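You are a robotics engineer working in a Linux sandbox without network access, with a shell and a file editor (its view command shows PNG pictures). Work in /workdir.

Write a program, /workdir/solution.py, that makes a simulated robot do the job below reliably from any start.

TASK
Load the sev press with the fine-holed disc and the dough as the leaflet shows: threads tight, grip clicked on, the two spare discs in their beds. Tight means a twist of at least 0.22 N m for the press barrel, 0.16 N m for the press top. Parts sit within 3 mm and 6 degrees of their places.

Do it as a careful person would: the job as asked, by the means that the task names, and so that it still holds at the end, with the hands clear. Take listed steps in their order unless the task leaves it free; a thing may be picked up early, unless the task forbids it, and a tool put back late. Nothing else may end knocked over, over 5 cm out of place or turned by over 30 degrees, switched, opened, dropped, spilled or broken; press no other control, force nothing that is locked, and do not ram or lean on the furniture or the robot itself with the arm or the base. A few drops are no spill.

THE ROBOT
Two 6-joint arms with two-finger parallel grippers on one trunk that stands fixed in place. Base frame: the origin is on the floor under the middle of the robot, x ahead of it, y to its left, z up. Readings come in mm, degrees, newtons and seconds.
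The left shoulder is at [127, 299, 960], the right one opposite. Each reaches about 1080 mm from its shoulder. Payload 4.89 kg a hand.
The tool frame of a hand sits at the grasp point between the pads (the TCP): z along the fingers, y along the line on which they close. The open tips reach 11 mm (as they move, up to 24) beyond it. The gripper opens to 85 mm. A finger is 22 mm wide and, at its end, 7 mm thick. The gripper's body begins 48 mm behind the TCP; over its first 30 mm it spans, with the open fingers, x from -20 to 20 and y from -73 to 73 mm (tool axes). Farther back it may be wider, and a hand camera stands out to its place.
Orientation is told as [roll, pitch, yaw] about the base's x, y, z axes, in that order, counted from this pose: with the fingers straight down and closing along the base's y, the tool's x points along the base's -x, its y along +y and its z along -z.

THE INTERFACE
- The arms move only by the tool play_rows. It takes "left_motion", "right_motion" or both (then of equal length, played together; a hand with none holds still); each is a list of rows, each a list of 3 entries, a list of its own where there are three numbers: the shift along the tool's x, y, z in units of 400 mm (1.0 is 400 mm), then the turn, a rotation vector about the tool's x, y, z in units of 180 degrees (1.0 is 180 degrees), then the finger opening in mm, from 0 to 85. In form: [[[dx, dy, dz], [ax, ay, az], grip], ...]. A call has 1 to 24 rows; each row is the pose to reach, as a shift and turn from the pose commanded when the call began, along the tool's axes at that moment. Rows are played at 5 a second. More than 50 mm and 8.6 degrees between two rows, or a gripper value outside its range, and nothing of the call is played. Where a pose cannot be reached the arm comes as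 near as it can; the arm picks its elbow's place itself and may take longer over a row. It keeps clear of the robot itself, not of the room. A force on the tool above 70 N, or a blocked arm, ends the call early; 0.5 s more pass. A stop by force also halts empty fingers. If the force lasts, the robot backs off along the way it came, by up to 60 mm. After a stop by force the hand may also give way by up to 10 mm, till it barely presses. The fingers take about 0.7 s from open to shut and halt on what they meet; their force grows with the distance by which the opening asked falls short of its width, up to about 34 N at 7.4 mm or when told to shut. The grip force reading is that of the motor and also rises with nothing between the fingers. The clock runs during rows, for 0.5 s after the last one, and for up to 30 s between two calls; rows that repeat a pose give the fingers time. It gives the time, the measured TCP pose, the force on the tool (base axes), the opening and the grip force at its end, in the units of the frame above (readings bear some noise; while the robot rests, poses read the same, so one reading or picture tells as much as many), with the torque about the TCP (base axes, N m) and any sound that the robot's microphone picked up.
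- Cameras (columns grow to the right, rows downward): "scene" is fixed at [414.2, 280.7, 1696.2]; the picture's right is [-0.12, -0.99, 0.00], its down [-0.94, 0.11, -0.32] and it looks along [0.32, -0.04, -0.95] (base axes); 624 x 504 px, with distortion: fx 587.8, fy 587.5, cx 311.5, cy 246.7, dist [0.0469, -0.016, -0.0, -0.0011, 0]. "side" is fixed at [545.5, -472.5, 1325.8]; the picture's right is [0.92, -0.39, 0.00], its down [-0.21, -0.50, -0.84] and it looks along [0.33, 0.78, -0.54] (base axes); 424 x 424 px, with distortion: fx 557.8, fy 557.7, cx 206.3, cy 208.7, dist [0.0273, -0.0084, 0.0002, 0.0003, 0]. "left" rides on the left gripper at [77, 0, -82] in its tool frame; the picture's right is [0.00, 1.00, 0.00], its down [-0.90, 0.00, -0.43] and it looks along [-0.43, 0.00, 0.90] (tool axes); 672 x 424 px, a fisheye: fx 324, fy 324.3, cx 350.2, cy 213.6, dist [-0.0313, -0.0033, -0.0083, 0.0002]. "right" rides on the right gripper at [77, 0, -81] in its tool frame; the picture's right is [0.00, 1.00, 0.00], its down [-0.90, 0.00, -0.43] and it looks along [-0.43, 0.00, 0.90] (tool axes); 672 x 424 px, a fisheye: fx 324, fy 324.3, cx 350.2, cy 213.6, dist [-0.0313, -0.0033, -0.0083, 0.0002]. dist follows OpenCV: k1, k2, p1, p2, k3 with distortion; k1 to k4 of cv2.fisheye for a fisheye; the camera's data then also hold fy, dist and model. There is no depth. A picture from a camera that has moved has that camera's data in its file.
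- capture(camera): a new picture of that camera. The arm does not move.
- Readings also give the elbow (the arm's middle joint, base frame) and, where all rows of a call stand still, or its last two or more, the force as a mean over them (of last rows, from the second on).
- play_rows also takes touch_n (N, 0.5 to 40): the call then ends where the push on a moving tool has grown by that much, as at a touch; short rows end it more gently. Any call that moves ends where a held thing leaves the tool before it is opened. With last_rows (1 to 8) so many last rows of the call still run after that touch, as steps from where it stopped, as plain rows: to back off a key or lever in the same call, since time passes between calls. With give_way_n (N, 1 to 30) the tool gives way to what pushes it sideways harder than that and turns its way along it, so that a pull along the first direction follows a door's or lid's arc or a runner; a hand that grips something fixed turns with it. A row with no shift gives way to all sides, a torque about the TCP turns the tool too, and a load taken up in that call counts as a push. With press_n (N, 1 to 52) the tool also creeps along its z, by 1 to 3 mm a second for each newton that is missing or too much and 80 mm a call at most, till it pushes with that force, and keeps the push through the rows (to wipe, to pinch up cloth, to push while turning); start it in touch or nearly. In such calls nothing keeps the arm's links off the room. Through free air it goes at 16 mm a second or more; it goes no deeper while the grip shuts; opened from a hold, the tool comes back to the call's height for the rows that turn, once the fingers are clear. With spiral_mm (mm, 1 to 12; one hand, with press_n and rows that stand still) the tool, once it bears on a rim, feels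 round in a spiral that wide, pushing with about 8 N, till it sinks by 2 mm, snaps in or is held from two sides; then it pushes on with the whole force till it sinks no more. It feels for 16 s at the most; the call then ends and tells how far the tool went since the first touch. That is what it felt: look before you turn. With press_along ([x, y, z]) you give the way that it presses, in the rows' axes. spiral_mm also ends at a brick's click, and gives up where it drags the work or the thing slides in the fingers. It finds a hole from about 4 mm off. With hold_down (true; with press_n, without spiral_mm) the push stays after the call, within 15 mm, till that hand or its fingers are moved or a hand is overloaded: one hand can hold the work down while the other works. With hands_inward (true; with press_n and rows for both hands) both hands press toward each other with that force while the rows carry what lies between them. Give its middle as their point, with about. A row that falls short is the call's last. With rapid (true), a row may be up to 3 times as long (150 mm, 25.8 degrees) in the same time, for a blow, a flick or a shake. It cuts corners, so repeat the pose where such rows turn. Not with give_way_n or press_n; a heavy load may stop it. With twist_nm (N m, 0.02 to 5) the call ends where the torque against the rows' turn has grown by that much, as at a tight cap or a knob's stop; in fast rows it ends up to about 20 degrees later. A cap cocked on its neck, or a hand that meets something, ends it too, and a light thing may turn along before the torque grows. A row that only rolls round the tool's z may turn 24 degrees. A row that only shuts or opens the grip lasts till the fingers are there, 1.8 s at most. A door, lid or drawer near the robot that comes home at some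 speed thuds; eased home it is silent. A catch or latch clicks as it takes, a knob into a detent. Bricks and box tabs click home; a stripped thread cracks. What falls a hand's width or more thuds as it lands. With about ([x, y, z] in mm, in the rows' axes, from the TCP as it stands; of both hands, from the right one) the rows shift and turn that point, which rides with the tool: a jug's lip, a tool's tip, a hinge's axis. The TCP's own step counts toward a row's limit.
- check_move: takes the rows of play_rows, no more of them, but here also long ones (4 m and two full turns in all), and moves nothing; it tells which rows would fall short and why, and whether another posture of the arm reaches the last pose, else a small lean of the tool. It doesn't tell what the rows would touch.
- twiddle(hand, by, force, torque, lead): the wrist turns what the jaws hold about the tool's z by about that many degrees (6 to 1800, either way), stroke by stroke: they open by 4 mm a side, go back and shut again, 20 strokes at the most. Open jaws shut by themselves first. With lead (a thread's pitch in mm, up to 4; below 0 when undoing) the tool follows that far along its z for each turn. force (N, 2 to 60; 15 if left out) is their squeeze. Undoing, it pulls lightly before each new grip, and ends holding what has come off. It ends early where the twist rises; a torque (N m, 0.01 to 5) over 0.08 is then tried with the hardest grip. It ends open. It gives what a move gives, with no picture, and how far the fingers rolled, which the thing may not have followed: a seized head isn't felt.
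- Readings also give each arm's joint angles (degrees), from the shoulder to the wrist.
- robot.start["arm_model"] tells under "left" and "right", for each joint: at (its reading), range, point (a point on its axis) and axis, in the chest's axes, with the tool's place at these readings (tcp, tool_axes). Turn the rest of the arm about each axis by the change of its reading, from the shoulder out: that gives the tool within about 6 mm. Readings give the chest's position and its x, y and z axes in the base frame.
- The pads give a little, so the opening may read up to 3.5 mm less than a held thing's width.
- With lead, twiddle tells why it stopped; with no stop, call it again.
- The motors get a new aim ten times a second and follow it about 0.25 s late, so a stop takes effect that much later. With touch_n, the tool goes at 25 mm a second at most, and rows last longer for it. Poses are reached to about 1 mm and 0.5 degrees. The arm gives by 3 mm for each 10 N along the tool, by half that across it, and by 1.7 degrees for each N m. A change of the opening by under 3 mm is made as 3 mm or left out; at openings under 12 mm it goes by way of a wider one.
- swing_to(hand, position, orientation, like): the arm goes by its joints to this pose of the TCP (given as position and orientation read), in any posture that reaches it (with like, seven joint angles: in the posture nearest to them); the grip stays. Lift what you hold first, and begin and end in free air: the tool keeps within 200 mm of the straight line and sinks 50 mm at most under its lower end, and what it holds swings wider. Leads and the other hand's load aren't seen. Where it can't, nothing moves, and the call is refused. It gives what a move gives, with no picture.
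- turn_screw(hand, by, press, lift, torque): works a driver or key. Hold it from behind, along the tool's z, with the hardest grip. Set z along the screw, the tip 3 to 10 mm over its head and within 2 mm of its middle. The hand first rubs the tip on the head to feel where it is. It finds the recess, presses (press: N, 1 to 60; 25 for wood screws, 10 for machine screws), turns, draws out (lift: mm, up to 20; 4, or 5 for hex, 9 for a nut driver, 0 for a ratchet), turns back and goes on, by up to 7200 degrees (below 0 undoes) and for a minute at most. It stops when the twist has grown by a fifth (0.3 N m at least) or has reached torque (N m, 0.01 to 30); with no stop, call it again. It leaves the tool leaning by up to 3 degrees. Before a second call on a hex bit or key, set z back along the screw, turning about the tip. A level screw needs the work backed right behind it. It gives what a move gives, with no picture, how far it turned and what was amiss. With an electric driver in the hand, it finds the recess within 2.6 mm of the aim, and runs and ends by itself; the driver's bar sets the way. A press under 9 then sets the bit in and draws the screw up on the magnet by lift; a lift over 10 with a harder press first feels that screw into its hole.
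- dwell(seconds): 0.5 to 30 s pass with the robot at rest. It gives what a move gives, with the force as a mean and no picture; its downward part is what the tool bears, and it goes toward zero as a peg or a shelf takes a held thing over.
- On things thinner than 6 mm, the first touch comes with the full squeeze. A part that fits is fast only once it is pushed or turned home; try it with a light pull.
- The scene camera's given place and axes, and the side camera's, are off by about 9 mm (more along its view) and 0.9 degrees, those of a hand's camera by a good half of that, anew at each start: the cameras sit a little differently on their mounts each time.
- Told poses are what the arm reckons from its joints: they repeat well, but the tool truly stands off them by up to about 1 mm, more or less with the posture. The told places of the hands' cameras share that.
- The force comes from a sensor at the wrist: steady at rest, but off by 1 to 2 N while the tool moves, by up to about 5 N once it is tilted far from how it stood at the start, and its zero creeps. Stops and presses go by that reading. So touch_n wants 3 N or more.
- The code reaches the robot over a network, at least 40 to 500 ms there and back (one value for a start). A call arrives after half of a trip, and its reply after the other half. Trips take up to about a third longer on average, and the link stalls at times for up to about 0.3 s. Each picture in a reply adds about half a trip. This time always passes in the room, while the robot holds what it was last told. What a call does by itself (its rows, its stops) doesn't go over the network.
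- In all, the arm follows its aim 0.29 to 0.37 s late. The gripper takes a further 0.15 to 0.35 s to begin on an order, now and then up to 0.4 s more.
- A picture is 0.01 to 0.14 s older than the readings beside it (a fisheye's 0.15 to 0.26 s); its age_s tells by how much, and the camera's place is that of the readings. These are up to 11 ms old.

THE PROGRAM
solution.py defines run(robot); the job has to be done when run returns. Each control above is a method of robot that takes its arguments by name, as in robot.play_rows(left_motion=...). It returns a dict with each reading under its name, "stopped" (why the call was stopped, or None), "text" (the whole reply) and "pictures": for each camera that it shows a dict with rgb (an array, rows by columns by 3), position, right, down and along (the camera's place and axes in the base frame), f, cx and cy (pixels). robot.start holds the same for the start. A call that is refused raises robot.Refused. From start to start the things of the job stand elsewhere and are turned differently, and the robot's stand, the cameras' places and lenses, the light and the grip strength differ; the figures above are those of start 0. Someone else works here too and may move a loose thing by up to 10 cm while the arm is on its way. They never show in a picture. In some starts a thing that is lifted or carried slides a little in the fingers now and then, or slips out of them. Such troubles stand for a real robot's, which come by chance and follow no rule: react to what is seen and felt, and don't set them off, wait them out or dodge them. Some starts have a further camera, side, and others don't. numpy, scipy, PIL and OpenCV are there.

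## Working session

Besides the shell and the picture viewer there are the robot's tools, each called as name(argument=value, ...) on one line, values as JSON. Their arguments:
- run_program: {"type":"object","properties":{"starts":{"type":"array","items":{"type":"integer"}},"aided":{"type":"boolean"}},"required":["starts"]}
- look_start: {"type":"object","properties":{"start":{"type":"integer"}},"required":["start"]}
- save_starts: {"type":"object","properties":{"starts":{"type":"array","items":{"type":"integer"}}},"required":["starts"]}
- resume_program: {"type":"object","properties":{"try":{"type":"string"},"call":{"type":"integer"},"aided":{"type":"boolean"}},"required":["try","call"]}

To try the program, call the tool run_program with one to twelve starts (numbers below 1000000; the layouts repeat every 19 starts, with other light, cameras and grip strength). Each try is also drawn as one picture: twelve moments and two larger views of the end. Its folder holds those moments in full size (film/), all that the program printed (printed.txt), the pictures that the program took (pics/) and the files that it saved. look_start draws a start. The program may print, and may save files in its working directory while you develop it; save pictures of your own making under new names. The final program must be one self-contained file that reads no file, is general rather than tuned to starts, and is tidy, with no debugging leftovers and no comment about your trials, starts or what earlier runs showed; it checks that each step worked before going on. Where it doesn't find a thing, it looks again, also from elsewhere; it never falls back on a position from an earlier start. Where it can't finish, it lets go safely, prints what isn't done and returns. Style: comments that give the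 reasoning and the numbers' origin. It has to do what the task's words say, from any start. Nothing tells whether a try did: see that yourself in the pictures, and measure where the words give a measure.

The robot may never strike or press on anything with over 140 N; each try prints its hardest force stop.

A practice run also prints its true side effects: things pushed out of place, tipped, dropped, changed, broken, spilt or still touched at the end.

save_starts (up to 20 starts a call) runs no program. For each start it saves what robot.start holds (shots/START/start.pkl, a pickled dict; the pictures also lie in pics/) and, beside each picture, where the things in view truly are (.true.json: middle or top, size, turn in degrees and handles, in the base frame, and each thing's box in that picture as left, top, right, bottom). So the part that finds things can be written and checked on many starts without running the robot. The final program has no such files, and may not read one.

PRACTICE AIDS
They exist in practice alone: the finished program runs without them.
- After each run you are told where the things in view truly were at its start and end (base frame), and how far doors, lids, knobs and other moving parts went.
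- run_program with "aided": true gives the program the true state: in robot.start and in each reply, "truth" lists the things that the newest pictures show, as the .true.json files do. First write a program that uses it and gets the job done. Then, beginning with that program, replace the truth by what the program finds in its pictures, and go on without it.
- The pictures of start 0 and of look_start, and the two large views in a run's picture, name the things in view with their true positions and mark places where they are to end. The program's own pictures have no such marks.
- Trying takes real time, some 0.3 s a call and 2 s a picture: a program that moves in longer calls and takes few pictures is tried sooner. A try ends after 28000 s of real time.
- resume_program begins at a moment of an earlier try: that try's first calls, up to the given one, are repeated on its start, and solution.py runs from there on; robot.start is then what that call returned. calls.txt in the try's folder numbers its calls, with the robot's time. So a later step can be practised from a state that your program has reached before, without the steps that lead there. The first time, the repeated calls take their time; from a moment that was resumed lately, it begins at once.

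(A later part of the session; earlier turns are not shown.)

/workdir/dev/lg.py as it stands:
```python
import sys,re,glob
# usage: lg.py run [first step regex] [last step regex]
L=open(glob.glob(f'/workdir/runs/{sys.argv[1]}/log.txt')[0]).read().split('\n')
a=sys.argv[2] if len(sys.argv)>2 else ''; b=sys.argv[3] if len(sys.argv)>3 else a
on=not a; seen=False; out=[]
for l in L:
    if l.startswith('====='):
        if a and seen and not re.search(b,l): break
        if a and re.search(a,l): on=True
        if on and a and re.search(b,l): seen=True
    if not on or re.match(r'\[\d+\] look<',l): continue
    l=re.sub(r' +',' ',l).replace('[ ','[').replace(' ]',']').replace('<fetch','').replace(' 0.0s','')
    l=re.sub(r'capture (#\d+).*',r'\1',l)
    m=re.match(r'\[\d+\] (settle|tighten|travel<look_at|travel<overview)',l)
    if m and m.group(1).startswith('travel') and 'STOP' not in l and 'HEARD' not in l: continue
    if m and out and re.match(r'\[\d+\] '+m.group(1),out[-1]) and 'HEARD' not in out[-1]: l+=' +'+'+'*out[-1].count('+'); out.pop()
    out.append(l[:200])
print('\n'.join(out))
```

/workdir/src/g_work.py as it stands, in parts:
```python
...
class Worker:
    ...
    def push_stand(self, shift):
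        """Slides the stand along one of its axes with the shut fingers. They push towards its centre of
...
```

```bash
cd /workdir
for k in 27 22 19 37 31; do echo "--- $k"; python3 dev/lg.py 027_start$k "dough into" | grep -E "plan|locate \[1\] dough|open_to<grip|\] take|TRUE pot|travel<carry|check_hold|lower_to" | head -14; done | cut -c1-150
```

```text
--- 27
 > plan dough [124] [18] 51 [6] -> (G(0,0,0) <[822.8 284.7 840.2] y0.2 t0.0>) 0.2s
 > locate [1] dough <[755.8 43.6 739.4] y-0.0 t0.0> -> (<[756. 43.7 739.4] y-0.0 t0.0> 0.91)
[209] take [755.9 43.3 841.6] [0.2 -0.1 0.] F [-0.1 -0.5 -0.2] T 0.0 w 56.8 0.1 
[210] take [756.1 43.5 804.6] [0.2 -0.1 0.] F [-0.1 -0.2 -0.6] T -0.02 w 56.8 0.1 
[211] take [756.2 43.9 800.7] [0.2 -0.1 0.] F [0. 0. 0.4] T -0.02 w 56.8 0.1 
[212] open_to<grip [756.2 43.9 800.7] [-0.3 0. 0.] F [0.1 -0.2 0.1] T -0.02 w 48.4 0.1 STOP stopped in row 2 (left hand): the held thing left the tool
[213] open_to<grip [756.2 43.7 800.6] [-0.3 0. 0.] F [-0.1 -0.3 -0.1] T -0.02 w 34.4 0.1 STOP stopped in row 2 (left hand): the held thing left the to
[214] open_to<grip [756.3 43.7 800.8] [-0.3 0. 0.] F [-0.1 -0.2 -0.1] T -0.02 w 37.6 0.0 
[215] open_to<grip [756.3 43.7 800.9] [-0.3 0. 0.] F [-0.1 -0.2 0.3] T -0.01 w 32.8 0.5 
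[216] open_to<grip [756.3 43.7 800.9] [-0.3 0. 0.] F [-0.2 -0.5 -0.1] T -0.02 w 36.8 0.0 
[217] open_to<grip [756.2 43.7 800.3] [-0.3 0. 0.] F [-0.1 -0.3 0.2] T -0.01 w 32.0 1.3 STOP stopped in row 2 (left hand): the held thing left the too
 > plan dough [124] [18] 51 [6] -> (G(0,0,0) <[822.6 284.8 840.2] y0.2 t0.0>) 0.2s
 > locate [1] dough <[756. 43.7 739.4] y-0.0 t0.0> -> (<[755.8 45.8 739.4] y-0.0 t0.0> 0.57)
 > plan dough [124] [18] 51 [6] -> (G(0,0,0) <[822.7 284.6 840.2] y0.2 t0.0>) 0.2s
--- 22
 > plan dough [124] [18] 51 [6] -> (G(0,0,0) <[866.7 216.4 840.7] y2.8 t0.0>) 0.1s
 > locate [1] dough <[621.9 164.5 739.9] y-0.0 t0.0> -> (<[621.9 164.6 739.9] y-0.0 t0.0> 0.97)
[210] take [621.4 165.5 842.3] [0.1 -0.1 -0.3] F [0.3 0.5 0.4] T 0.0 w 57.2 0.2 
[211] take [621.7 165.5 804.9] [0.1 -0.1 -0.3] F [0.4 0.1 0.5] T 0.0 w 57.2 0.1 
[212] take [621.9 164.7 801.1] [0.2 -0.1 -0.3] F [0.4 0. 0.4] T -0.01 w 57.2 0.1 
[213] open_to<grip [622. 164.7 801.3] [0.1 -0.1 0.] F [0.3 -0.1 0.6] T 0.0 w 38.5 0.8 
[214] open_to<grip [622. 164.7 801.] [0.1 -0.1 0.] F [-0.3 0.3 2.4] T 0.0 w 36.7 10.0 STOP stopped in row 2 (left hand): the held thing left the tool;
 > plan dough [124] [18] 51 [6] -> (G(0,0,0) <[866.7 216.1 840.7] y2.8 t0.0>) 0.1s
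 > locate [1] dough <[621.9 164.6 739.9] y-0.0 t0.0> -> (<[621.9 164.8 739.9] y-0.0 t0.0> 0.97)
[228] take [621.5 164. 842.6] [-0.1 0. 0.1] F [0.4 -0.1 0.] T 0.0 w 57.2 0.0 
[229] take [621.8 164.1 805.8] [-0.1 0. 0.1] F [0.1 0.1 0.2] T 0.0 w 57.2 0.1 
[230] take [621.6 164. 801.3] [-0.1 0. 0.1] F [0.5 0.1 0.1] T 0.0 w 57.2 0.1 
[231] open_to<grip [621.7 164. 801.4] [-0.1 0. 0.1] F [0.7 0.1 0.4] T 0.0 w 38.5 0.3 
[232] open_to<grip [621.5 164.7 801.3] [-0.1 0. 0.] F [0.1 -0.3 0.2] T 0.01 w 33.5 0.1 STOP stopped in row 2 (left hand): the held thing left the tool
--- 19
 > plan dough [16] [72] 60 -> (G(0,30,1) <[680. 420. 738.9] y-150.0 t0.0>) 0.7s
 > locate [1] dough <[650.4 419. 759.2] y73.3 t90.0> -> (<[654.4 412.8 759.2] y76.9 t90.0> 0.06)
 > plan dough [124] [18] 51 [6] -> (G(-10,30,0) <[868.3 286.5 839.7] y9.9 t0.0>) 0.1s
 > locate [1] dough <[966.5 -13.5 738.9] y-0.0 t0.0> -> (<[966.8 -13.9 738.9] y-0.0 t0.0> 0.69)
[349] take [960.4 -13. 840.6] [0.1 -30.1 -10.1] F [0.2 0.5 1.] T -0.04 w 56.8 0.1 
[350] take [960.5 -13. 806.8] [0.1 -30.2 -10.1] F [0.1 0.3 1.] T 0.0 w 56.8 0.1 
[351] take [960.4 -13. 802.9] [0.1 -30.2 -10.1] F [0. 0.4 1.1] T 0.0 w 56.8 0.0 
[352] open_to<grip [960.3 -12.9 803.] [-0.3 -29.7 -9.9] F [0.3 0.4 1.3] T 0.0 w 41.2 0.0 STOP stopped in row 2 (left hand): the held thing left the to
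[353] open_to<grip [960.3 -12.8 802.5] [-0.3 -29.7 -9.9] F [0.1 0.4 0.9] T 0.0 w 36.0 0.1 
[354] open_to<grip [960.5 -12.8 802.9] [-0.3 -29.7 -9.9] F [0.1 0.4 0.8] T -0.01 w 38.0 0.1 
[355] open_to<grip [960.2 -12.8 803.3] [-0.3 -29.6 -9.9] F [0.1 0.5 0.6] T -0.02 w 36.0 0.2 STOP stopped in row 2 (left hand): the held thing left the
[356] open_to<grip [960.2 -12.8 803.5] [-0.3 -29.6 -9.9] F [0.7 0.6 0.6] T -0.03 w 36.8 0.1 
[357] open_to<grip [960.2 -12.7 804.3] [-0.3 -29.6 -9.9] F [0.7 0.6 2.1] T -0.04 w 32.8 2.1 
[359] travel<carry [861.2 286.4 955.5] [-0.1 -29.6 0.] F [0.1 0.3 0.3] T 0.0 w 32.8 1.9 
--- 37
 > plan dough [124] [18] 51 [6] -> (G(0,0,0) <[896.2 302.2 840.1] y5.0 t0.0>) 0.1s
 > locate [1] dough <[884.9 77.6 739.3] y-0.0 t0.0> -> (<[885.4 77.6 739.3] y-0.0 t0.0> 0.93)
[206] take [885.8 77.4 842.3] [0.1 -0.1 -0.1] F [0.3 0.2 0.3] T 0.0 w 57.2 0.0 
[207] take [885.6 77.6 804.7] [0.1 -0.1 -0.1] F [0.4 -0.5 0.2] T 0.0 w 57.2 0.1 
[208] take [885.7 77.5 800.7] [0.1 -0.1 -0.1] F [0.4 0.4 0.2] T 0.02 w 57.2 0.0 
[209] open_to<grip [885.8 77.6 800.9] [0.1 -0.1 -0.1] F [0.8 1. 0.9] T 0.01 w 38.7 0.7 
[210] open_to<grip [885.7 77.5 800.5] [0.1 -0.1 -0.1] F [0.7 -0.1 1.2] T 0.01 w 34.3 3.9 
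[212] travel<carry [896.3 302.3 952.6] [0.2 -0.1 5.] F [0.8 -0.3 -1.5] T -0.01 w 34.3 3.9 
 TRUE potato dough roll [897.0, 302.0, 922.0] 87.0 0 [892.0, 952.0]
 > check_hold -> (<[896. 302.2 891.3] y5.1 t0.1> <[896.3 302.1 890.8] y5.1 t0.6> 0.53)
[216] lower_to<insert [896.4 302.1 910.4] [0.2 -0.1 5.] F [-0.8 -0.3 -1.] T 0.0 w 34.3 3.6 
[217] lower_to<insert [896.4 302. 898.4] [0.2 -0.1 5.] F [-0.2 -0.3 -1.2] T -0.01 w 34.3 3.9 
 TRUE potato dough roll [897.0, 302.0, 797.0] 82.0 0 [767.0, 827.0]
--- 31
 > plan dough [124] [18] 51 [6] -> (G(0,0,0) <[882.8 345. 839.8] y8.0 t0.0>) 0.1s
 > locate [1] dough <[652.6 197.8 739.] y-0.0 t0.0> -> (<[652.6 197.6 739.] y-0.0 t0.0> 0.92)
[336] take [652.3 197.6 841.] [0. -0.2 -0.1] F [-0.2 -0.2 -0.4] T 0.01 w 57.2 0.0 
[337] take [652.3 197.9 804.3] [0. -0.1 -0.1] F [-0.4 -0.3 -0.3] T 0.0 w 57.2 0.0 
[338] take [652.4 197.9 800.1] [0. -0.2 -0.1] F [-0.4 0. 0.] T -0.01 w 57.2 0.0 
[339] open_to<grip [652.4 197.9 800.2] [0. -0.2 -0.1] F [-0.2 -0.3 -0.1] T -0.01 w 38.3 0.9 
[340] open_to<grip [652.5 197.9 800.9] [0. -0.2 -0.1] F [-0.2 -0.2 1.1] T -0.02 w 32.1 6.1 
[342] travel<carry [882.6 345.1 952.3] [-0.1 -0.2 7.9] F [0. 0.2 -1.6] T 0.01 w 32.1 5.5 
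 TRUE potato dough roll [883.0, 345.0, 922.0] -137.0 0 [892.0, 952.0]
 > check_hold -> (<[882.6 344.9 890.5] y8.0 t0.1> <[883.1 345.2 892.4] y8.0 t4.4> 0.50)
[346] lower_to<insert [882.8 345.4 911.4] [-0.1 -0.2 7.9] F [-0.2 -0.3 -1.5] T 0.01 w 32.1 6.1 
[347] lower_to<insert [883.3 345.5 898.8] [-0.1 -0.2 7.9] F [-0.2 -0.2 -1.4] T 0.02 w 32.1 5.4 
 TRUE potato dough roll [884.0, 345.0, 797.0] -134.0 0 [767.0, 827.0]
```

```bash
cd /workdir; ls; wc -l src/*.py; ls tries 2>/dev/null | tail -30
```

```text
__pycache__
dev
old
pics
runs
shots
solution.py
src
start0
tmp
  128 src/a_head.py
   67 src/b_parts.py
  208 src/c_view.py
  129 src/d_find.py
   80 src/e_hand.py
  148 src/f_scene.py
  380 src/g_work.py
  257 src/h_job.py
 1397 total
```

```bash
cd /workdir; cat src/a_head.py src/b_parts.py src/e_hand.py
```

```text
"""Loads the sev press as its leaflet shows.

The left hand does the work. It calibrates its camera on the stand, finds every part by fitting the
part's shape to the edges in its pictures, and looks again before each grasp and after each step.
Lengths are in mm, angles in degrees, forces in N, all in the base frame unless said otherwise.
"""
import contextlib
import itertools
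from collections import namedtuple

import cv2
import numpy as np
from scipy.optimize import least_squares
from scipy.spatial.transform import Rotation


class Trouble(Exception):
    """A step did not go as planned."""


# ---------------------------------------------------------------- poses

UP = np.array([0.0, 0.0, 1.0])


def vec(*values):
    return np.array(values, float)


def norm(v):
    return np.linalg.norm(v, axis=-1)


def unit(v):
    return v / (norm(v)[..., None] + 1e-12)


def turn(rotvec):
    return Rotation.from_rotvec(rotvec, degrees=True).as_matrix()


def turn_between(a, b):
    """The rotation vector, in the axes a, that takes a to b."""
    return Rotation.from_matrix(a.T @ b).as_rotvec(degrees=True)


def wrap(angle, period=360.0):
    return (angle + period / 2) % period - period / 2


class Pose(namedtuple("Pose", "p R")):
    """A place and its axes (the columns of R)."""

    def of(self, points):
        return np.asarray(points, float) @ self.R.T + self.p

    def into(self, points):
        return (np.asarray(points, float) - self.p) @ self.R

    def __matmul__(self, other):
        return Pose(self.of(other.p), self.R @ other.R)

    def inverse(self):
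        return Pose(-self.p @ self.R, self.R.T)

    def shifted(self, shift):
        return Pose(self.p + shift, self.R)

    def raised(self, height):
        return self.shifted(height * UP)

    def at_height(self, z):
        return self.raised(z - self.p[2])

    def spun(self, angle):
        return Pose(self.p, turn(angle * UP) @ self.R)

    @property
    def yaw(self):
        return np.degrees(np.arctan2(-self.R[0, 1], self.R[1, 1]))

    @property
    def tilt(self):
        return np.degrees(np.arccos(np.clip(self.R[2, 2], -1, 1)))


def upright(p, yaw=0.0):
    return Pose(np.array(p, float), turn(yaw * UP))


def line(a, b, step, sweep=8.0):
    """Poses from a to b, at most `step` mm and `sweep` degrees apart. Yaw goes the way that the wrist
    can: never through 180."""
    lean_a, lean_b = a.spun(-a.yaw).R, b.spun(-b.yaw).R
    lean, yaw = turn_between(lean_a, lean_b), b.yaw - a.yaw
    count = int(max(norm(b.p - a.p) / step, np.hypot(norm(lean), yaw) / sweep)) + 1
    return [Pose(a.p + t * (b.p - a.p), lean_a @ turn(t * lean)).spun(a.yaw + t * yaw)
            for t in np.linspace(0, 1, count + 1)]


FINGERS_DOWN = np.diag([-1.0, 1.0, -1.0])


def tool_axes(yaw, lean=0.0):
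    """Fingers down; with a positive lean they point away from the camera's side of the hand."""
    return turn(yaw * UP) @ turn(vec(0, -lean, 0)) @ FINGERS_DOWN


def tip_reach(opening):
    """How far the tips stand beyond the TCP: they swing on 57 mm links, from 11 (open) to 24."""
    return np.sqrt(57.1 ** 2 - (opening / 2 - 4.9) ** 2) - 32.5


def hand_boxes(opening):
    """Fingers, links and body of the gripper as (low corner, high corner) in the tool's axes."""
    half, tip = opening / 2, tip_reach(opening)
    one_side = [((-11, half, tip - 16), (11, half + 9, tip)),
                ((-11, half, tip - 38), (11, half + 16, tip - 16)),
                ((-20, half + 2, tip - 62), (20, half + 32, tip - 36)),
                ((-20, 0, -85), (20, 73, tip - 62))]
    other_side = [((a[0], -b[1], a[2]), (b[0], -a[1], b[2])) for a, b in one_side]
    return np.array(one_side + other_side + [((-38, -42, -150), (38, 42, -68))], float)


def corners(boxes):
    return np.array([list(itertools.product(*box.T)) for box in boxes])


# ---------------------------------------------------------------- the parts' shapes

def circle(radius, z, x=0.0, y=0.0, corners=48):
    a = np.arange(corners) * 2 * np.pi / corners
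    return np.c_[x + radius * np.cos(a), y + radius * np.sin(a), np.full(corners, float(z))]


def hexagon(across_flats, z, x=0.0):
    return circle(across_flats / np.sqrt(3), z, x, corners=6)


def lathe(*profile):
    """A convex round solid from (radius, height) pairs."""
    return np.vstack([circle(radius, z) for radius, z in profile])


def slab(length, width, heights, corner):
    return np.vstack([circle(corner, z, i * (length / 2 - corner), j * (width / 2 - corner), 16)
                      for z in heights for i in (-1, 1) for j in (-1, 1)])


def on_leaflet(across, up):
    """Points of the leaflet's face, which leans back by 35 degrees from its foot."""
    return np.array([(a, u, 0.0) for a in across for u in up]) @ turn(vec(55, 0, 0)).T + 2 * UP


# A part's origin is the middle of its underside. It is a union of convex solids, whose outline
# shows in a picture, with recesses (rim, depth) whose edges show too. A turn by `period` about its
# axis leaves it the same; that is 0 if it is round. Sizes are the kit's own.
Part = namedtuple("Part", "name solids recesses period", defaults=((), 0))

TABLE_HEIGHT = 740.0  # nominal; it is measured along with the camera's mount
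STAND_LENGTH, STAND_WIDTH, STAND_HEIGHT, POCKET_DEPTH, BED_DEPTH = 214.0, 96.0, 28.0, 7.0, 4.0
POCKET_X, BED_X = -62.0, {"star": 6.0, "slotted": 68.0}
DISC_HEIGHT, POST_HEIGHT = 2.4, 20.0
RING_HEIGHT, LIP_HEIGHT = 18.4, 3.4
BARREL_HEIGHT, DOUGH_HEIGHT, PLUNGER_HEIGHT, TOP_HEIGHT, GRIP_HEIGHT = 105.0, 60.0, 110.0, 26.0, 38.0

STAND = Part("stand", [slab(STAND_LENGTH, STAND_WIDTH, (0, STAND_HEIGHT), 8)],
             [(hexagon(58.7, STAND_HEIGHT - 0.4, POCKET_X), POCKET_DEPTH - 1.4)]
             + [(circle(25.9, STAND_HEIGHT - 0.4, x), BED_DEPTH - 0.6) for x in BED_X.values()], 360)
DISCS = {kind: Part(f"{kind} disc", [circle(24.6, DISC_HEIGHT)], (), period)
         for kind, period in (("star", 60), ("slotted", 180), ("fine-holed", 0))}
RING = Part("ring", [np.vstack([hexagon(57, 0), hexagon(57, 9)]), lathe((28.3, 9), (28.3, RING_HEIGHT))],
            [(circle(20, LIP_HEIGHT), LIP_HEIGHT)], 60)
BARREL = Part("barrel", [lathe((24.7, 0), (24.7, BARREL_HEIGHT))], [(circle(22.3, BARREL_HEIGHT), 0)])
DOUGH = Part("dough", [lathe((17, 0), (19.5, 4.5), (20.3, 30), (19.5, 57.5), (15.5, DOUGH_HEIGHT))])
PLUNGER = Part("plunger", [lathe((21.5, 0), (21.5, 6)), lathe((6, 6), (6, 108), (4.5, PLUNGER_HEIGHT))])
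TOP = Part("top", [lathe((28.8, 0), (28.8, 12), (27.8, 15)), lathe((11, 13), (11, TOP_HEIGHT))],
           [(circle(6.8, TOP_HEIGHT - 0.5), 0)])
GRIP = Part("grip", [lathe((13.7, 0), (13.7, 14)),
                     lathe((13.7, 14), (21, 21), (21, 29), (18, 34), (12, 37), (4, GRIP_HEIGHT))])
# The leaflet is as white as the table, so it is found by the dark plan in its lower right corner.
LEAFLET = Part("leaflet", [on_leaflet((-70, 70), (15, 76))], (), 360)
LEAFLET_FACE = on_leaflet(np.arange(-340, 85, 12), np.arange(0, 325, 12))


def body(part):
    return np.vstack(part.solids)


def above(part, height):
    """What shows of a part that is sunk in a seat up to this height."""
    return part._replace(solids=[np.maximum(solid, (-np.inf, -np.inf, height))
                                 for solid in part.solids if solid[:, 2].max() > height])


# ---------------------------------------------------------------- the hand

CAMERA_PLACE = vec(76.9, 0, -81.4)  # in the tool's axes


class Hand:
    """One arm. Rows count from the pose last commanded, the aim. A free move ends some 0.3 mm off it,
    by chance, so the aim is reckoned on and only nudged by the readings. After a stop, or where the
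    two disagree, it is taken from the reading."""

    def __init__(self, robot, side):
        self.robot, self.side = robot, side
        self.mount, self.frame_offsets = np.zeros(9), []
        self.opening, self.sounds = 85.0, []
        self.read(robot.start)

    def read(self, reply, aim=None):
        def value(name):
            return np.array(reply[f"{self.side}_{name}"], float)

        axes = Rotation.from_euler("xyz", value("orientation"), degrees=True).as_matrix() @ FINGERS_DOWN
        self.pose = self.aim = Pose(value("position"), axes)
        self.force, self.torque = value("ft_force"), value("wrist_torque")
        self.width, self.squeeze = float(value("grip_width")), float(value("grip_force"))
        self.stopped = reply.get("stopped")
        if reply.get("heard"):
            self.sounds.append(str(reply["heard"]))
        if aim and not self.stopped:
            shift, twist = self.pose.p - aim.p, turn_between(aim.R, axes)
            if norm(shift) < 1.4 and norm(twist) < 0.8:
                self.aim = Pose(aim.p + 0.15 * shift, aim.R @ turn(0.15 * twist))

    def rows(self, poses):
        return [[(self.aim.into(pose.p) / 400).tolist(), (turn_between(self.aim.R, pose.R) / 180).tolist(),
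                 float(self.opening)] for pose in poses]

    def play(self, poses, **options):
        """Plays the poses as rows. Gives the reason if that was stopped."""
        for first in range(0, len(poses), 24):
            batch = poses[first:first + 24]
            self.read(self.robot.play_rows(**{f"{self.side}_motion": self.rows(batch)}, **options), batch[-1])
            if self.stopped:
                break
        return self.stopped

    def move(self, target, step=20.0, sweep=8.0, **options):
        return self.play(line(self.aim, target, step, sweep)[1:], **options)

    def settle(self, target, point=(0, 0, 0), within=0.7):
        """Goes to the pose, and does so anew till this point of the tool ends near enough to its place."""
        self.move(target, step=6)
        for _ in range(5):
            if norm((target.of(point) - self.pose.of(point))[:2]) < within:
                break
            self.play([target.shifted(vec(0, 0.8, 1.5))] * 2 + [target])

    def lower_to(self, z, force=3.0, step=1.0):
        """Goes straight down, gently. Tells whether the hand met something."""
        return bool(self.move(self.aim.at_height(z), step=step, touch_n=force))

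    def lift(self, height, step=5.0):
        return self.move(self.aim.raised(height), step=step)

    def open_to(self, opening):
        self.opening = float(np.clip(opening, 0, 85))
        self.play([self.aim] * 2)

    def look(self):
        """A picture from the hand's camera, with the fingers blanked out. The camera's told place and
        the tool's differ by a steady mm or so; that is taken out, so that sight and motion agree."""
        self.play([self.aim])  # a picture is up to 0.26 s older than its pose: come to rest first
        picture = self.robot.capture(camera=self.side)["pictures"][self.side]
        self.frame_offsets.append(self.pose.of(CAMERA_PLACE) - picture["position"])
        self.mount[6:] = np.mean(self.frame_offsets, 0)
        view = View(picture, self.mount)
        for box in corners(hand_boxes(self.width)):
            view.hide(self.pose.of(box))
        return view
```

```bash
cd /workdir; cat src/c_view.py src/d_find.py
```

```text
# ---------------------------------------------------------------- pictures and shape fitting

def sample(image, pixels, how=cv2.INTER_LINEAR):
    pixels = pixels.astype(np.float32)
    return cv2.remap(image, pixels[..., 0], pixels[..., 1], how)


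class View:
    """One picture with its camera. `mount` corrects the told pose: a shift and a turn in the camera's
    axes, then a shift in the base's. A camera's pictures share it, so a calibration reaches them all."""

    def __init__(self, picture, mount):
        axes = np.array([picture["right"], picture["down"], picture["along"]], float).T
        self.told = Pose(vec(*picture["position"]), Rotation.from_matrix(axes).as_matrix())
        self.mount = mount
        self.focal = vec(picture["f"], picture.get("fy", picture["f"]))
        self.centre = vec(picture["cx"], picture["cy"])
        self.dist = np.array(picture.get("dist", np.zeros(5)), float)
        self.fisheye = picture.get("model") == "fisheye"
        self.rgb = cv2.GaussianBlur(np.asarray(picture["rgb"], np.float32), (0, 0), 0.7)
        self.usable = np.zeros(self.rgb.shape[:2], np.float32)
        self.usable[4:-4, 4:-4] = 1
        if self.fisheye:  # the lens's image circle ends about 60 degrees off its axis
            rows, columns = np.indices(self.usable.shape)
            self.usable[np.hypot(columns - self.centre[0], rows - self.centre[1]) > self.focal[0]] = 0
        # Every part is redder than it is blue, measured against the white table: the picture's bright pixels.
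        colours = self.rgb[self.usable > 0]
        ranked = colours[np.argsort(colours.sum(1))]
        red, _, blue = np.moveaxis(self.rgb / np.median(ranked[len(ranked) * 6 // 10:], 0), -1, 0)
        self.warmth = (red - blue) / (red + 0.1)

    @property
    def camera(self):
        return self.told.shifted(self.mount[6:]) @ Pose(self.mount[:3], turn(self.mount[3:6]))

    def project(self, points):
        x, y, z = np.moveaxis(self.camera.into(points), -1, 0)
        k = self.dist
        if self.fisheye:
            r = np.hypot(x, y) + 1e-9
            t = np.minimum(np.arctan2(r, z), 1.4)
            scale = t * np.polyval([k[3], k[2], k[1], k[0], 1], t * t) / r
            u, v = x * scale, y * scale
        else:
            x, y = np.clip(x / z, -1.2, 1.2), np.clip(y / z, -1.2, 1.2)
            r2 = x * x + y * y
            scale = np.polyval([k[4], k[1], k[0], 1], r2)
            u = x * scale + 2 * k[2] * x * y + k[3] * (r2 + 2 * x * x)
            v = y * scale + k[2] * (r2 + 2 * y * y) + 2 * k[3] * x * y
        return np.stack([u, v], -1) * self.focal + self.centre

    def hide(self, solid, margin=5):
        """Ignore the pixels that a convex solid covers."""
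        hull = cv2.convexHull(np.round(self.project(solid)).astype(np.int32))
        cv2.fillConvexPoly(self.usable, hull, 0)
        cv2.polylines(self.usable, [hull], True, 0, 2 * margin)

    def outline(self, part, pose, spacing=2.5):
        """Points of the part's visible edges, `spacing` pixels apart, and their outward normals
        in the picture."""
        eye = self.camera.p
        ahead = unit(pose.p - eye)
        across = unit(np.cross(self.camera.R[:, 1], ahead))
        pinhole = Pose(eye, np.c_[across, np.cross(ahead, across), ahead])

        def flat(points):  # a pinhole view, in which straight edges stay straight
            q = pinhole.into(points)
            return q[:, :2] / q[:, 2:] * self.focal[0]

        def trace(loop):
            loop = np.vstack([loop, loop[:1]])
            length = np.r_[0, np.cumsum(norm(np.diff(flat(loop), axis=0)))]
            marks = np.arange(spacing / 2, length[-1] - 0.1, spacing)
            return [np.stack([np.interp(marks + d, length, c) for c in loop.T], 1) for d in (0, 0.1)]

        solids = [pose.of(solid) for solid in part.solids]
        loops = [s[cv2.convexHull(flat(s).astype(np.float32), returnPoints=False)[:, 0]] for s in solids]
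        pairs = []
        for loop in loops:
            points, onward = trace(loop)
            for other in (flat(o).astype(np.float32) for o in loops if o is not loop):
                shows = np.array([cv2.pointPolygonTest(other, tuple(q), True) < -0.5 for q in flat(points)], bool)
                points, onward = points[shows], onward[shows]
            pairs.append((points, onward))
        for rim, depth in part.recesses:
            if pose.into(eye)[2] < rim[0, 2]:
                continue
            # Where the recess's wall faces the camera, the clear edge is the one at the wall's foot.
            points, onward = trace(pose.of(rim))
            faces = np.sum(np.cross(pose.R[:, 2], onward - points) * (eye - points), 1) > 0
            sink = np.outer(faces, depth * pose.R[:, 2])
            pairs.append((points - sink, onward - sink))
        points, onward = (np.vstack(column) for column in zip(*pairs))
        along = unit(self.project(onward) - self.project(points))
        return points, np.c_[along[:, 1], -along[:, 0]]

    def nearest_edges(self, pixels, normals, reach):
        """Along each normal, the offset of the strongest colour step within reach, and its height."""
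        offsets = np.arange(-reach - 0.75, reach + 0.76, 0.25)
        profile = sample(self.rgb, pixels[:, None] + offsets[:, None] * normals[:, None], cv2.INTER_CUBIC)
        step = norm(profile[:, 4:] - profile[:, :-4])
        before, here, after = step[:, :-2], step[:, 1:-1], step[:, 2:]
        peaks = here * ((here >= before) & (here > after))
        best = np.argmax(peaks * np.exp(-0.5 * (offsets[3:-3] / reach) ** 2), 1)
        a, b, c, height = (x[np.arange(len(best)), best] for x in (before, here, after, peaks))
        return offsets[3:-3][best] + 0.125 * np.clip((c - a) / (2 * b - a - c + 1e-6), -1, 1), height


# Which of a pose's six freedoms (shift x, y, z, turn x, y, z) a fit may use.
SLIDE, SLIDE_SPIN, SHIFT, SHIFT_SPIN, SHIFT_TILT = (
    np.eye(6)[list(axes)] for axes in ((0, 1), (0, 1, 5), (0, 1, 2), (0, 1, 2, 5), (0, 1, 2, 3, 4)))


def fit(views, part, pose, freedoms, reaches=(5, 3, 2, 2), calibrate=False):
    """Moves the pose, and with `calibrate` the camera's mount, till the part's edges lie on the
    pictures' edges. Gives the pose and the share of visible edge points that match within a pixel."""
    count, match = len(freedoms), 0.0
    for reach in reaches:
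        slopes, misses, visible = [], [], 0
        for view in views:
            points, normals = view.outline(part, pose)
            pixels = view.project(points)
            miss, height = view.nearest_edges(pixels, normals, reach)
            shows = sample(view.usable, pixels[None])[0] > 0.99
            visible += shows.sum()
            keep = shows & (height > 5)  # grey levels per pixel: above the cameras' grain
            slope = np.stack([np.sum((view.project(points + 0.1 * e) - pixels) * normals, 1) * 10
                              for e in np.eye(3)], 1)
            columns = np.c_[slope, np.radians(np.cross(points - pose.p, slope))] @ freedoms.T
            if calibrate:
                eye, axes = view.camera
                columns = np.c_[columns, -slope @ axes, -np.radians(np.cross(points - eye, slope)) @ axes]
            slopes.append(columns[keep])
            misses.append(miss[keep])
        slopes, misses = np.vstack(slopes), np.concatenate(misses)
        if len(misses) < 10:
            return pose, 0.0
        step = np.zeros(slopes.shape[1])
        for scale in np.geomspace(reach, max(0.5, reach / 5), 6):  # ever harder on stray edges
            weighted = slopes.T / (1 + ((misses - slopes @ step) / scale) ** 2)
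            step = np.linalg.solve(weighted @ slopes + 0.05 * np.eye(len(step)), weighted @ misses)
        change = step[:count] @ freedoms
        pose = Pose(pose.p + change[:3], turn(change[3:]) @ pose.R)
        if calibrate:
            views[0].mount[:6] += step[count:]
        match = np.sum(np.abs(misses - slopes @ step) < 1) / visible
    return pose, match


def search(views, part, poses, radius, pitch=1.5):
    """Of the poses, each shifted sideways by up to `radius`, the one whose edges match best."""
    steps = np.arange(-(radius // pitch), radius // pitch + 1) * pitch
    shifts = np.array([(x, y, 0) for x in steps for y in steps if np.hypot(x, y) <= radius])
    scores = np.zeros((len(poses), len(shifts)))
    for view, (index, pose) in itertools.product(views, enumerate(poses)):
        points, normals = view.outline(part, pose, 5)
        pixels = view.project(points + shifts[:, None])
        half = max(1.2, 0.7 * pitch * view.focal[0] / norm(pose.p - view.camera.p))
        step = norm(sample(view.rgb, pixels + half * normals) - sample(view.rgb, pixels - half * normals))
        # Steps count up to 40 grey levels, so that a whole outline beats a piece of a stark one.
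        scores[index] += np.where(sample(view.usable, pixels) > 0.99, np.minimum(step, 40), 15).mean(1)
    index, shift = np.unravel_index(scores.argmax(), scores.shape)
    return poses[index].shifted(shifts[shift])


def disc_pattern(kind):
    """The edges of a disc's openings, drawn at 4 pixels a mm round the picture's middle."""
    if kind == "star":
        shapes = [circle(1, 0, corners=12)[:, :2] * np.tile([5.0, 11.5], 6)[:, None]]
    elif kind == "slotted":
        shapes = [vec((-x, y - 1.2), (x, y - 1.2), (x, y + 1.2), (-x, y + 1.2))
                  for x, y in ((12, -10), (16, 0), (12, 10))]
    else:
        shapes = [circle(0.9, 0, x, y, 8)[:, :2]
                  for n in range(5) for x, y, _ in circle(4.5 * n, 0, corners=max(1, 6 * n))]
    drawing = np.zeros((169, 169), np.uint8)
    cv2.fillPoly(drawing, [np.round((s * 4 + 84) * 16).astype(np.int32) for s in shapes], 255, cv2.LINE_AA, 4)
    return edge_strength(cv2.GaussianBlur(drawing.astype(np.float32), (0, 0), 1.5))


def edge_strength(image):
    squares = sum(cv2.Sobel(image, cv2.CV_32F, *order) ** 2 for order in ((1, 0), (0, 1)))
    return np.sqrt(np.atleast_3d(squares).sum(2)) / 8


def read_disc(view, pose):
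    """Which disc lies at the pose: the part, its pose turned like its pattern, and the likeness."""
    x, y = np.meshgrid(*[np.arange(-84, 85) / 4] * 2)
    pixels = view.project(pose.of(np.stack([x, y, np.full_like(x, DISC_HEIGHT - 0.5)], -1)))
    inside = (np.hypot(x, y) < 20.5) & (sample(view.usable, pixels) > 0.99)
    if inside.sum() < 5000:  # a quarter of the face
        return None, pose, 0.0
    seen = np.sqrt(edge_strength(sample(view.rgb, pixels))[inside])
    guesses = []
    for kind, disc in DISCS.items():
        pattern, period = np.sqrt(disc_pattern(kind)), disc.period or 60
        for angle in range(-period // 2, period // 2):
            turned = cv2.warpAffine(pattern, cv2.getRotationMatrix2D((84, 84), -angle, 1), (169, 169))
            guesses.append((np.corrcoef(seen, turned[inside])[0, 1], kind, angle))
    likeness, kind, angle = max(guesses)
    return DISCS[kind], pose @ upright((0, 0, 0), angle), likeness


def brassiness(views, pose):
    """The warmth of a disc's face, outside its pattern."""
    return np.median([sample(view.warmth, view.project(pose.of(circle(21.5, DISC_HEIGHT)))[None]) for view in views])


# ---------------------------------------------------------------- finding things on the table

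CELL = 2.0
GRID = np.stack(np.meshgrid(np.arange(520, 1200, CELL), np.arange(-220, 700, CELL), 0.0, indexing="ij"), -1)[:, :, 0]
# A part on its side has its axis this far from upright; plunger and grip rest on ends of unlike size.
LYING_TILT = {"barrel": 90.0, "dough": 90.0, "plunger": 98.6, "grip": 71.0}
LEAST_MATCH = 0.62  # a part matches about 0.9 of its edges, another thing's outline about half


def is_disc(part):
    return part.name.endswith("disc")


def is_lying(pose):
    return 45 < pose.tilt < 135


def middle(part, pose):
    points = body(part)
    return pose.of((points.min(0) + points.max(0)) / 2)


def spun_in_place(part, pose, angle):
    return pose.spun(angle).shifted(middle(part, pose) - middle(part, pose.spun(angle)))


def resting(part, z, tilt=0.0):
    """The part at rest on a top at height z, in all its turns, 10 degrees apart."""
    axes = turn(vec(0, tilt, 0))
    lowest = (body(part) @ axes[2]).min() if tilt else 0.0
    period = {0: part.period, 90: 180}.get(tilt, 360)
    return [Pose((z - lowest) * UP, axes).spun(yaw) for yaw in range(0, period or 1, 10)]


def table_map(views, z, warmths, values):
    """For each cell of the grid at height z, the mean over the views of a value given to its warmth."""
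    seen, total = 0.1, 0.0
    for view in views:
        pixels = view.project(GRID + z * UP)
        usable = sample(view.usable, pixels)
        total = total + usable * np.interp(sample(view.warmth, pixels), warmths, values)
        seen = seen + usable
    return total / seen


def likely_places(views, part, poses, count):
    """Places where the part's footprint, in one of the poses, is coloured and a band round it isn't."""
    widest = max(part.solids, key=lambda solid: np.ptp(solid[:, 0]))
    # The table's warmth stays under 0.06. Wood has 0.15 (in a glare) to 0.4, brass up to 0.7; that
    # step sets the discs off from their board. Squaring quells what only some views put in a cell.
    wood = 0.75 if is_disc(part) else 1.0
    coloured = table_map(views, poses[0].of(widest)[:, 2].mean(), (0.06, 0.16, 0.4, 0.6), (0, wood, wood, 1)) ** 2
    scores = []
    for pose in poses:
        cells = (pose.of(body(part)) - middle(part, pose))[:, 1::-1] / CELL
        half = int(np.abs(cells).max()) + 8
        inside = np.zeros((2 * half + 1,) * 2, np.float32)
        cv2.fillConvexPoly(inside, cv2.convexHull(np.round(cells + half).astype(np.int32)), 1)
        band = cv2.dilate(inside, cv2.getStructuringElement(cv2.MORPH_ELLIPSE, (11, 11))) - inside
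        if part is RING:  # the table shows through it
            cv2.circle(inside, (half, half), int(20 / CELL), 0, -1)
        scores.append(cv2.filter2D(coloured, -1, inside / inside.sum() - band / band.sum()))
    best, which = np.max(scores, 0), np.argmax(scores, 0)
    for _ in range(count):
        cell = np.unravel_index(best.argmax(), best.shape)
        if best[cell] < 0.05:
            return
        best[norm(GRID - GRID[cell]) < 25] = 0
        pose = poses[which[cell]]
        pose = pose.shifted((GRID[cell] - middle(part, pose)) * (1, 1, 0))
        yield pose
        if len(poses) == 36:  # a footprint hardly tells one end from the other
            yield spun_in_place(part, pose, 180)


def locate(views, part, pose, radius=9.0):
    """The part's pose near a guess, at the same height, and how well its edges match there."""
    turns = is_lying(pose) or part.period and not is_disc(part)
    guesses = [spun_in_place(part, pose, angle) for angle in ((-6, -3, 0, 3, 6) if turns else (0,))]
    return fit(views, part, search(views, part, guesses, radius), SLIDE_SPIN if turns else SLIDE, (3, 2, 2))


def find_stand(views):
    """The stand's rough pose. The camera need not be calibrated, so each view judges it alone."""
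    guesses = []
    for guess in likely_places(views, STAND, resting(STAND, TABLE_HEIGHT), 4):
        pose, _ = locate(views, STAND, guess)
        guesses.append((sorted(fit([view], STAND, pose, SHIFT_SPIN)[1] for view in views)[-2], pose))
    match, pose = max(guesses, key=lambda guess: guess[0], default=(0, None))
    if match < 0.8:  # turned end for end, it still matches 0.7
        raise Trouble("the stand is not to be seen")
    return pose


def calibrate_roughly(views, stand):
    """Finds the stand in each view alone, and then the one pose and camera mount that explain them all."""
    marks, seen = STAND.solids[0][::16], []
    for view in views:
        alone, match = fit([view], STAND, locate([view], STAND, stand, 30)[0], np.eye(6))
        if match > 0.7:
            seen.append((view, view.project(alone.of(marks))))
    if len(seen) < 4:
        raise Trouble("too few views show the stand")

    def misses(guess):
        views[0].mount[:6] = guess[4:]
        pose = stand.shifted(guess[:3]).spun(guess[3])
        return np.r_[np.ravel([view.project(pose.of(marks)) - pixels for view, pixels in seen]), guess[4:] / 10]

    best = least_squares(misses, np.zeros(10), loss="soft_l1").x
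    views[0].mount[:6] = best[4:]
    return fit(views, STAND, stand.shifted(best[:3]).spun(best[3]), SHIFT_SPIN, calibrate=True)


def sightings(views, part, z, tilt=0.0):
    """(match, part, pose) for each place where the part seems to rest on a top at height z."""
    for guess in likely_places(views, part, resting(part, z, tilt), 14):
        pose, match = locate(views, part, guess)
        if match > LEAST_MATCH:
            yield match, part, pose


def disc_sightings(views, z):
    """From afar the fine holes hardly show, so a disc without a clear star or slots is the fine one."""
    for match, disc, pose in sightings(views, DISCS["fine-holed"], z):
        read, turned, likeness = max((read_disc(view, pose) for view in views), key=lambda guess: guess[2])
        yield (match, read, turned) if likeness > 0.42 else (match, disc, pose)
```

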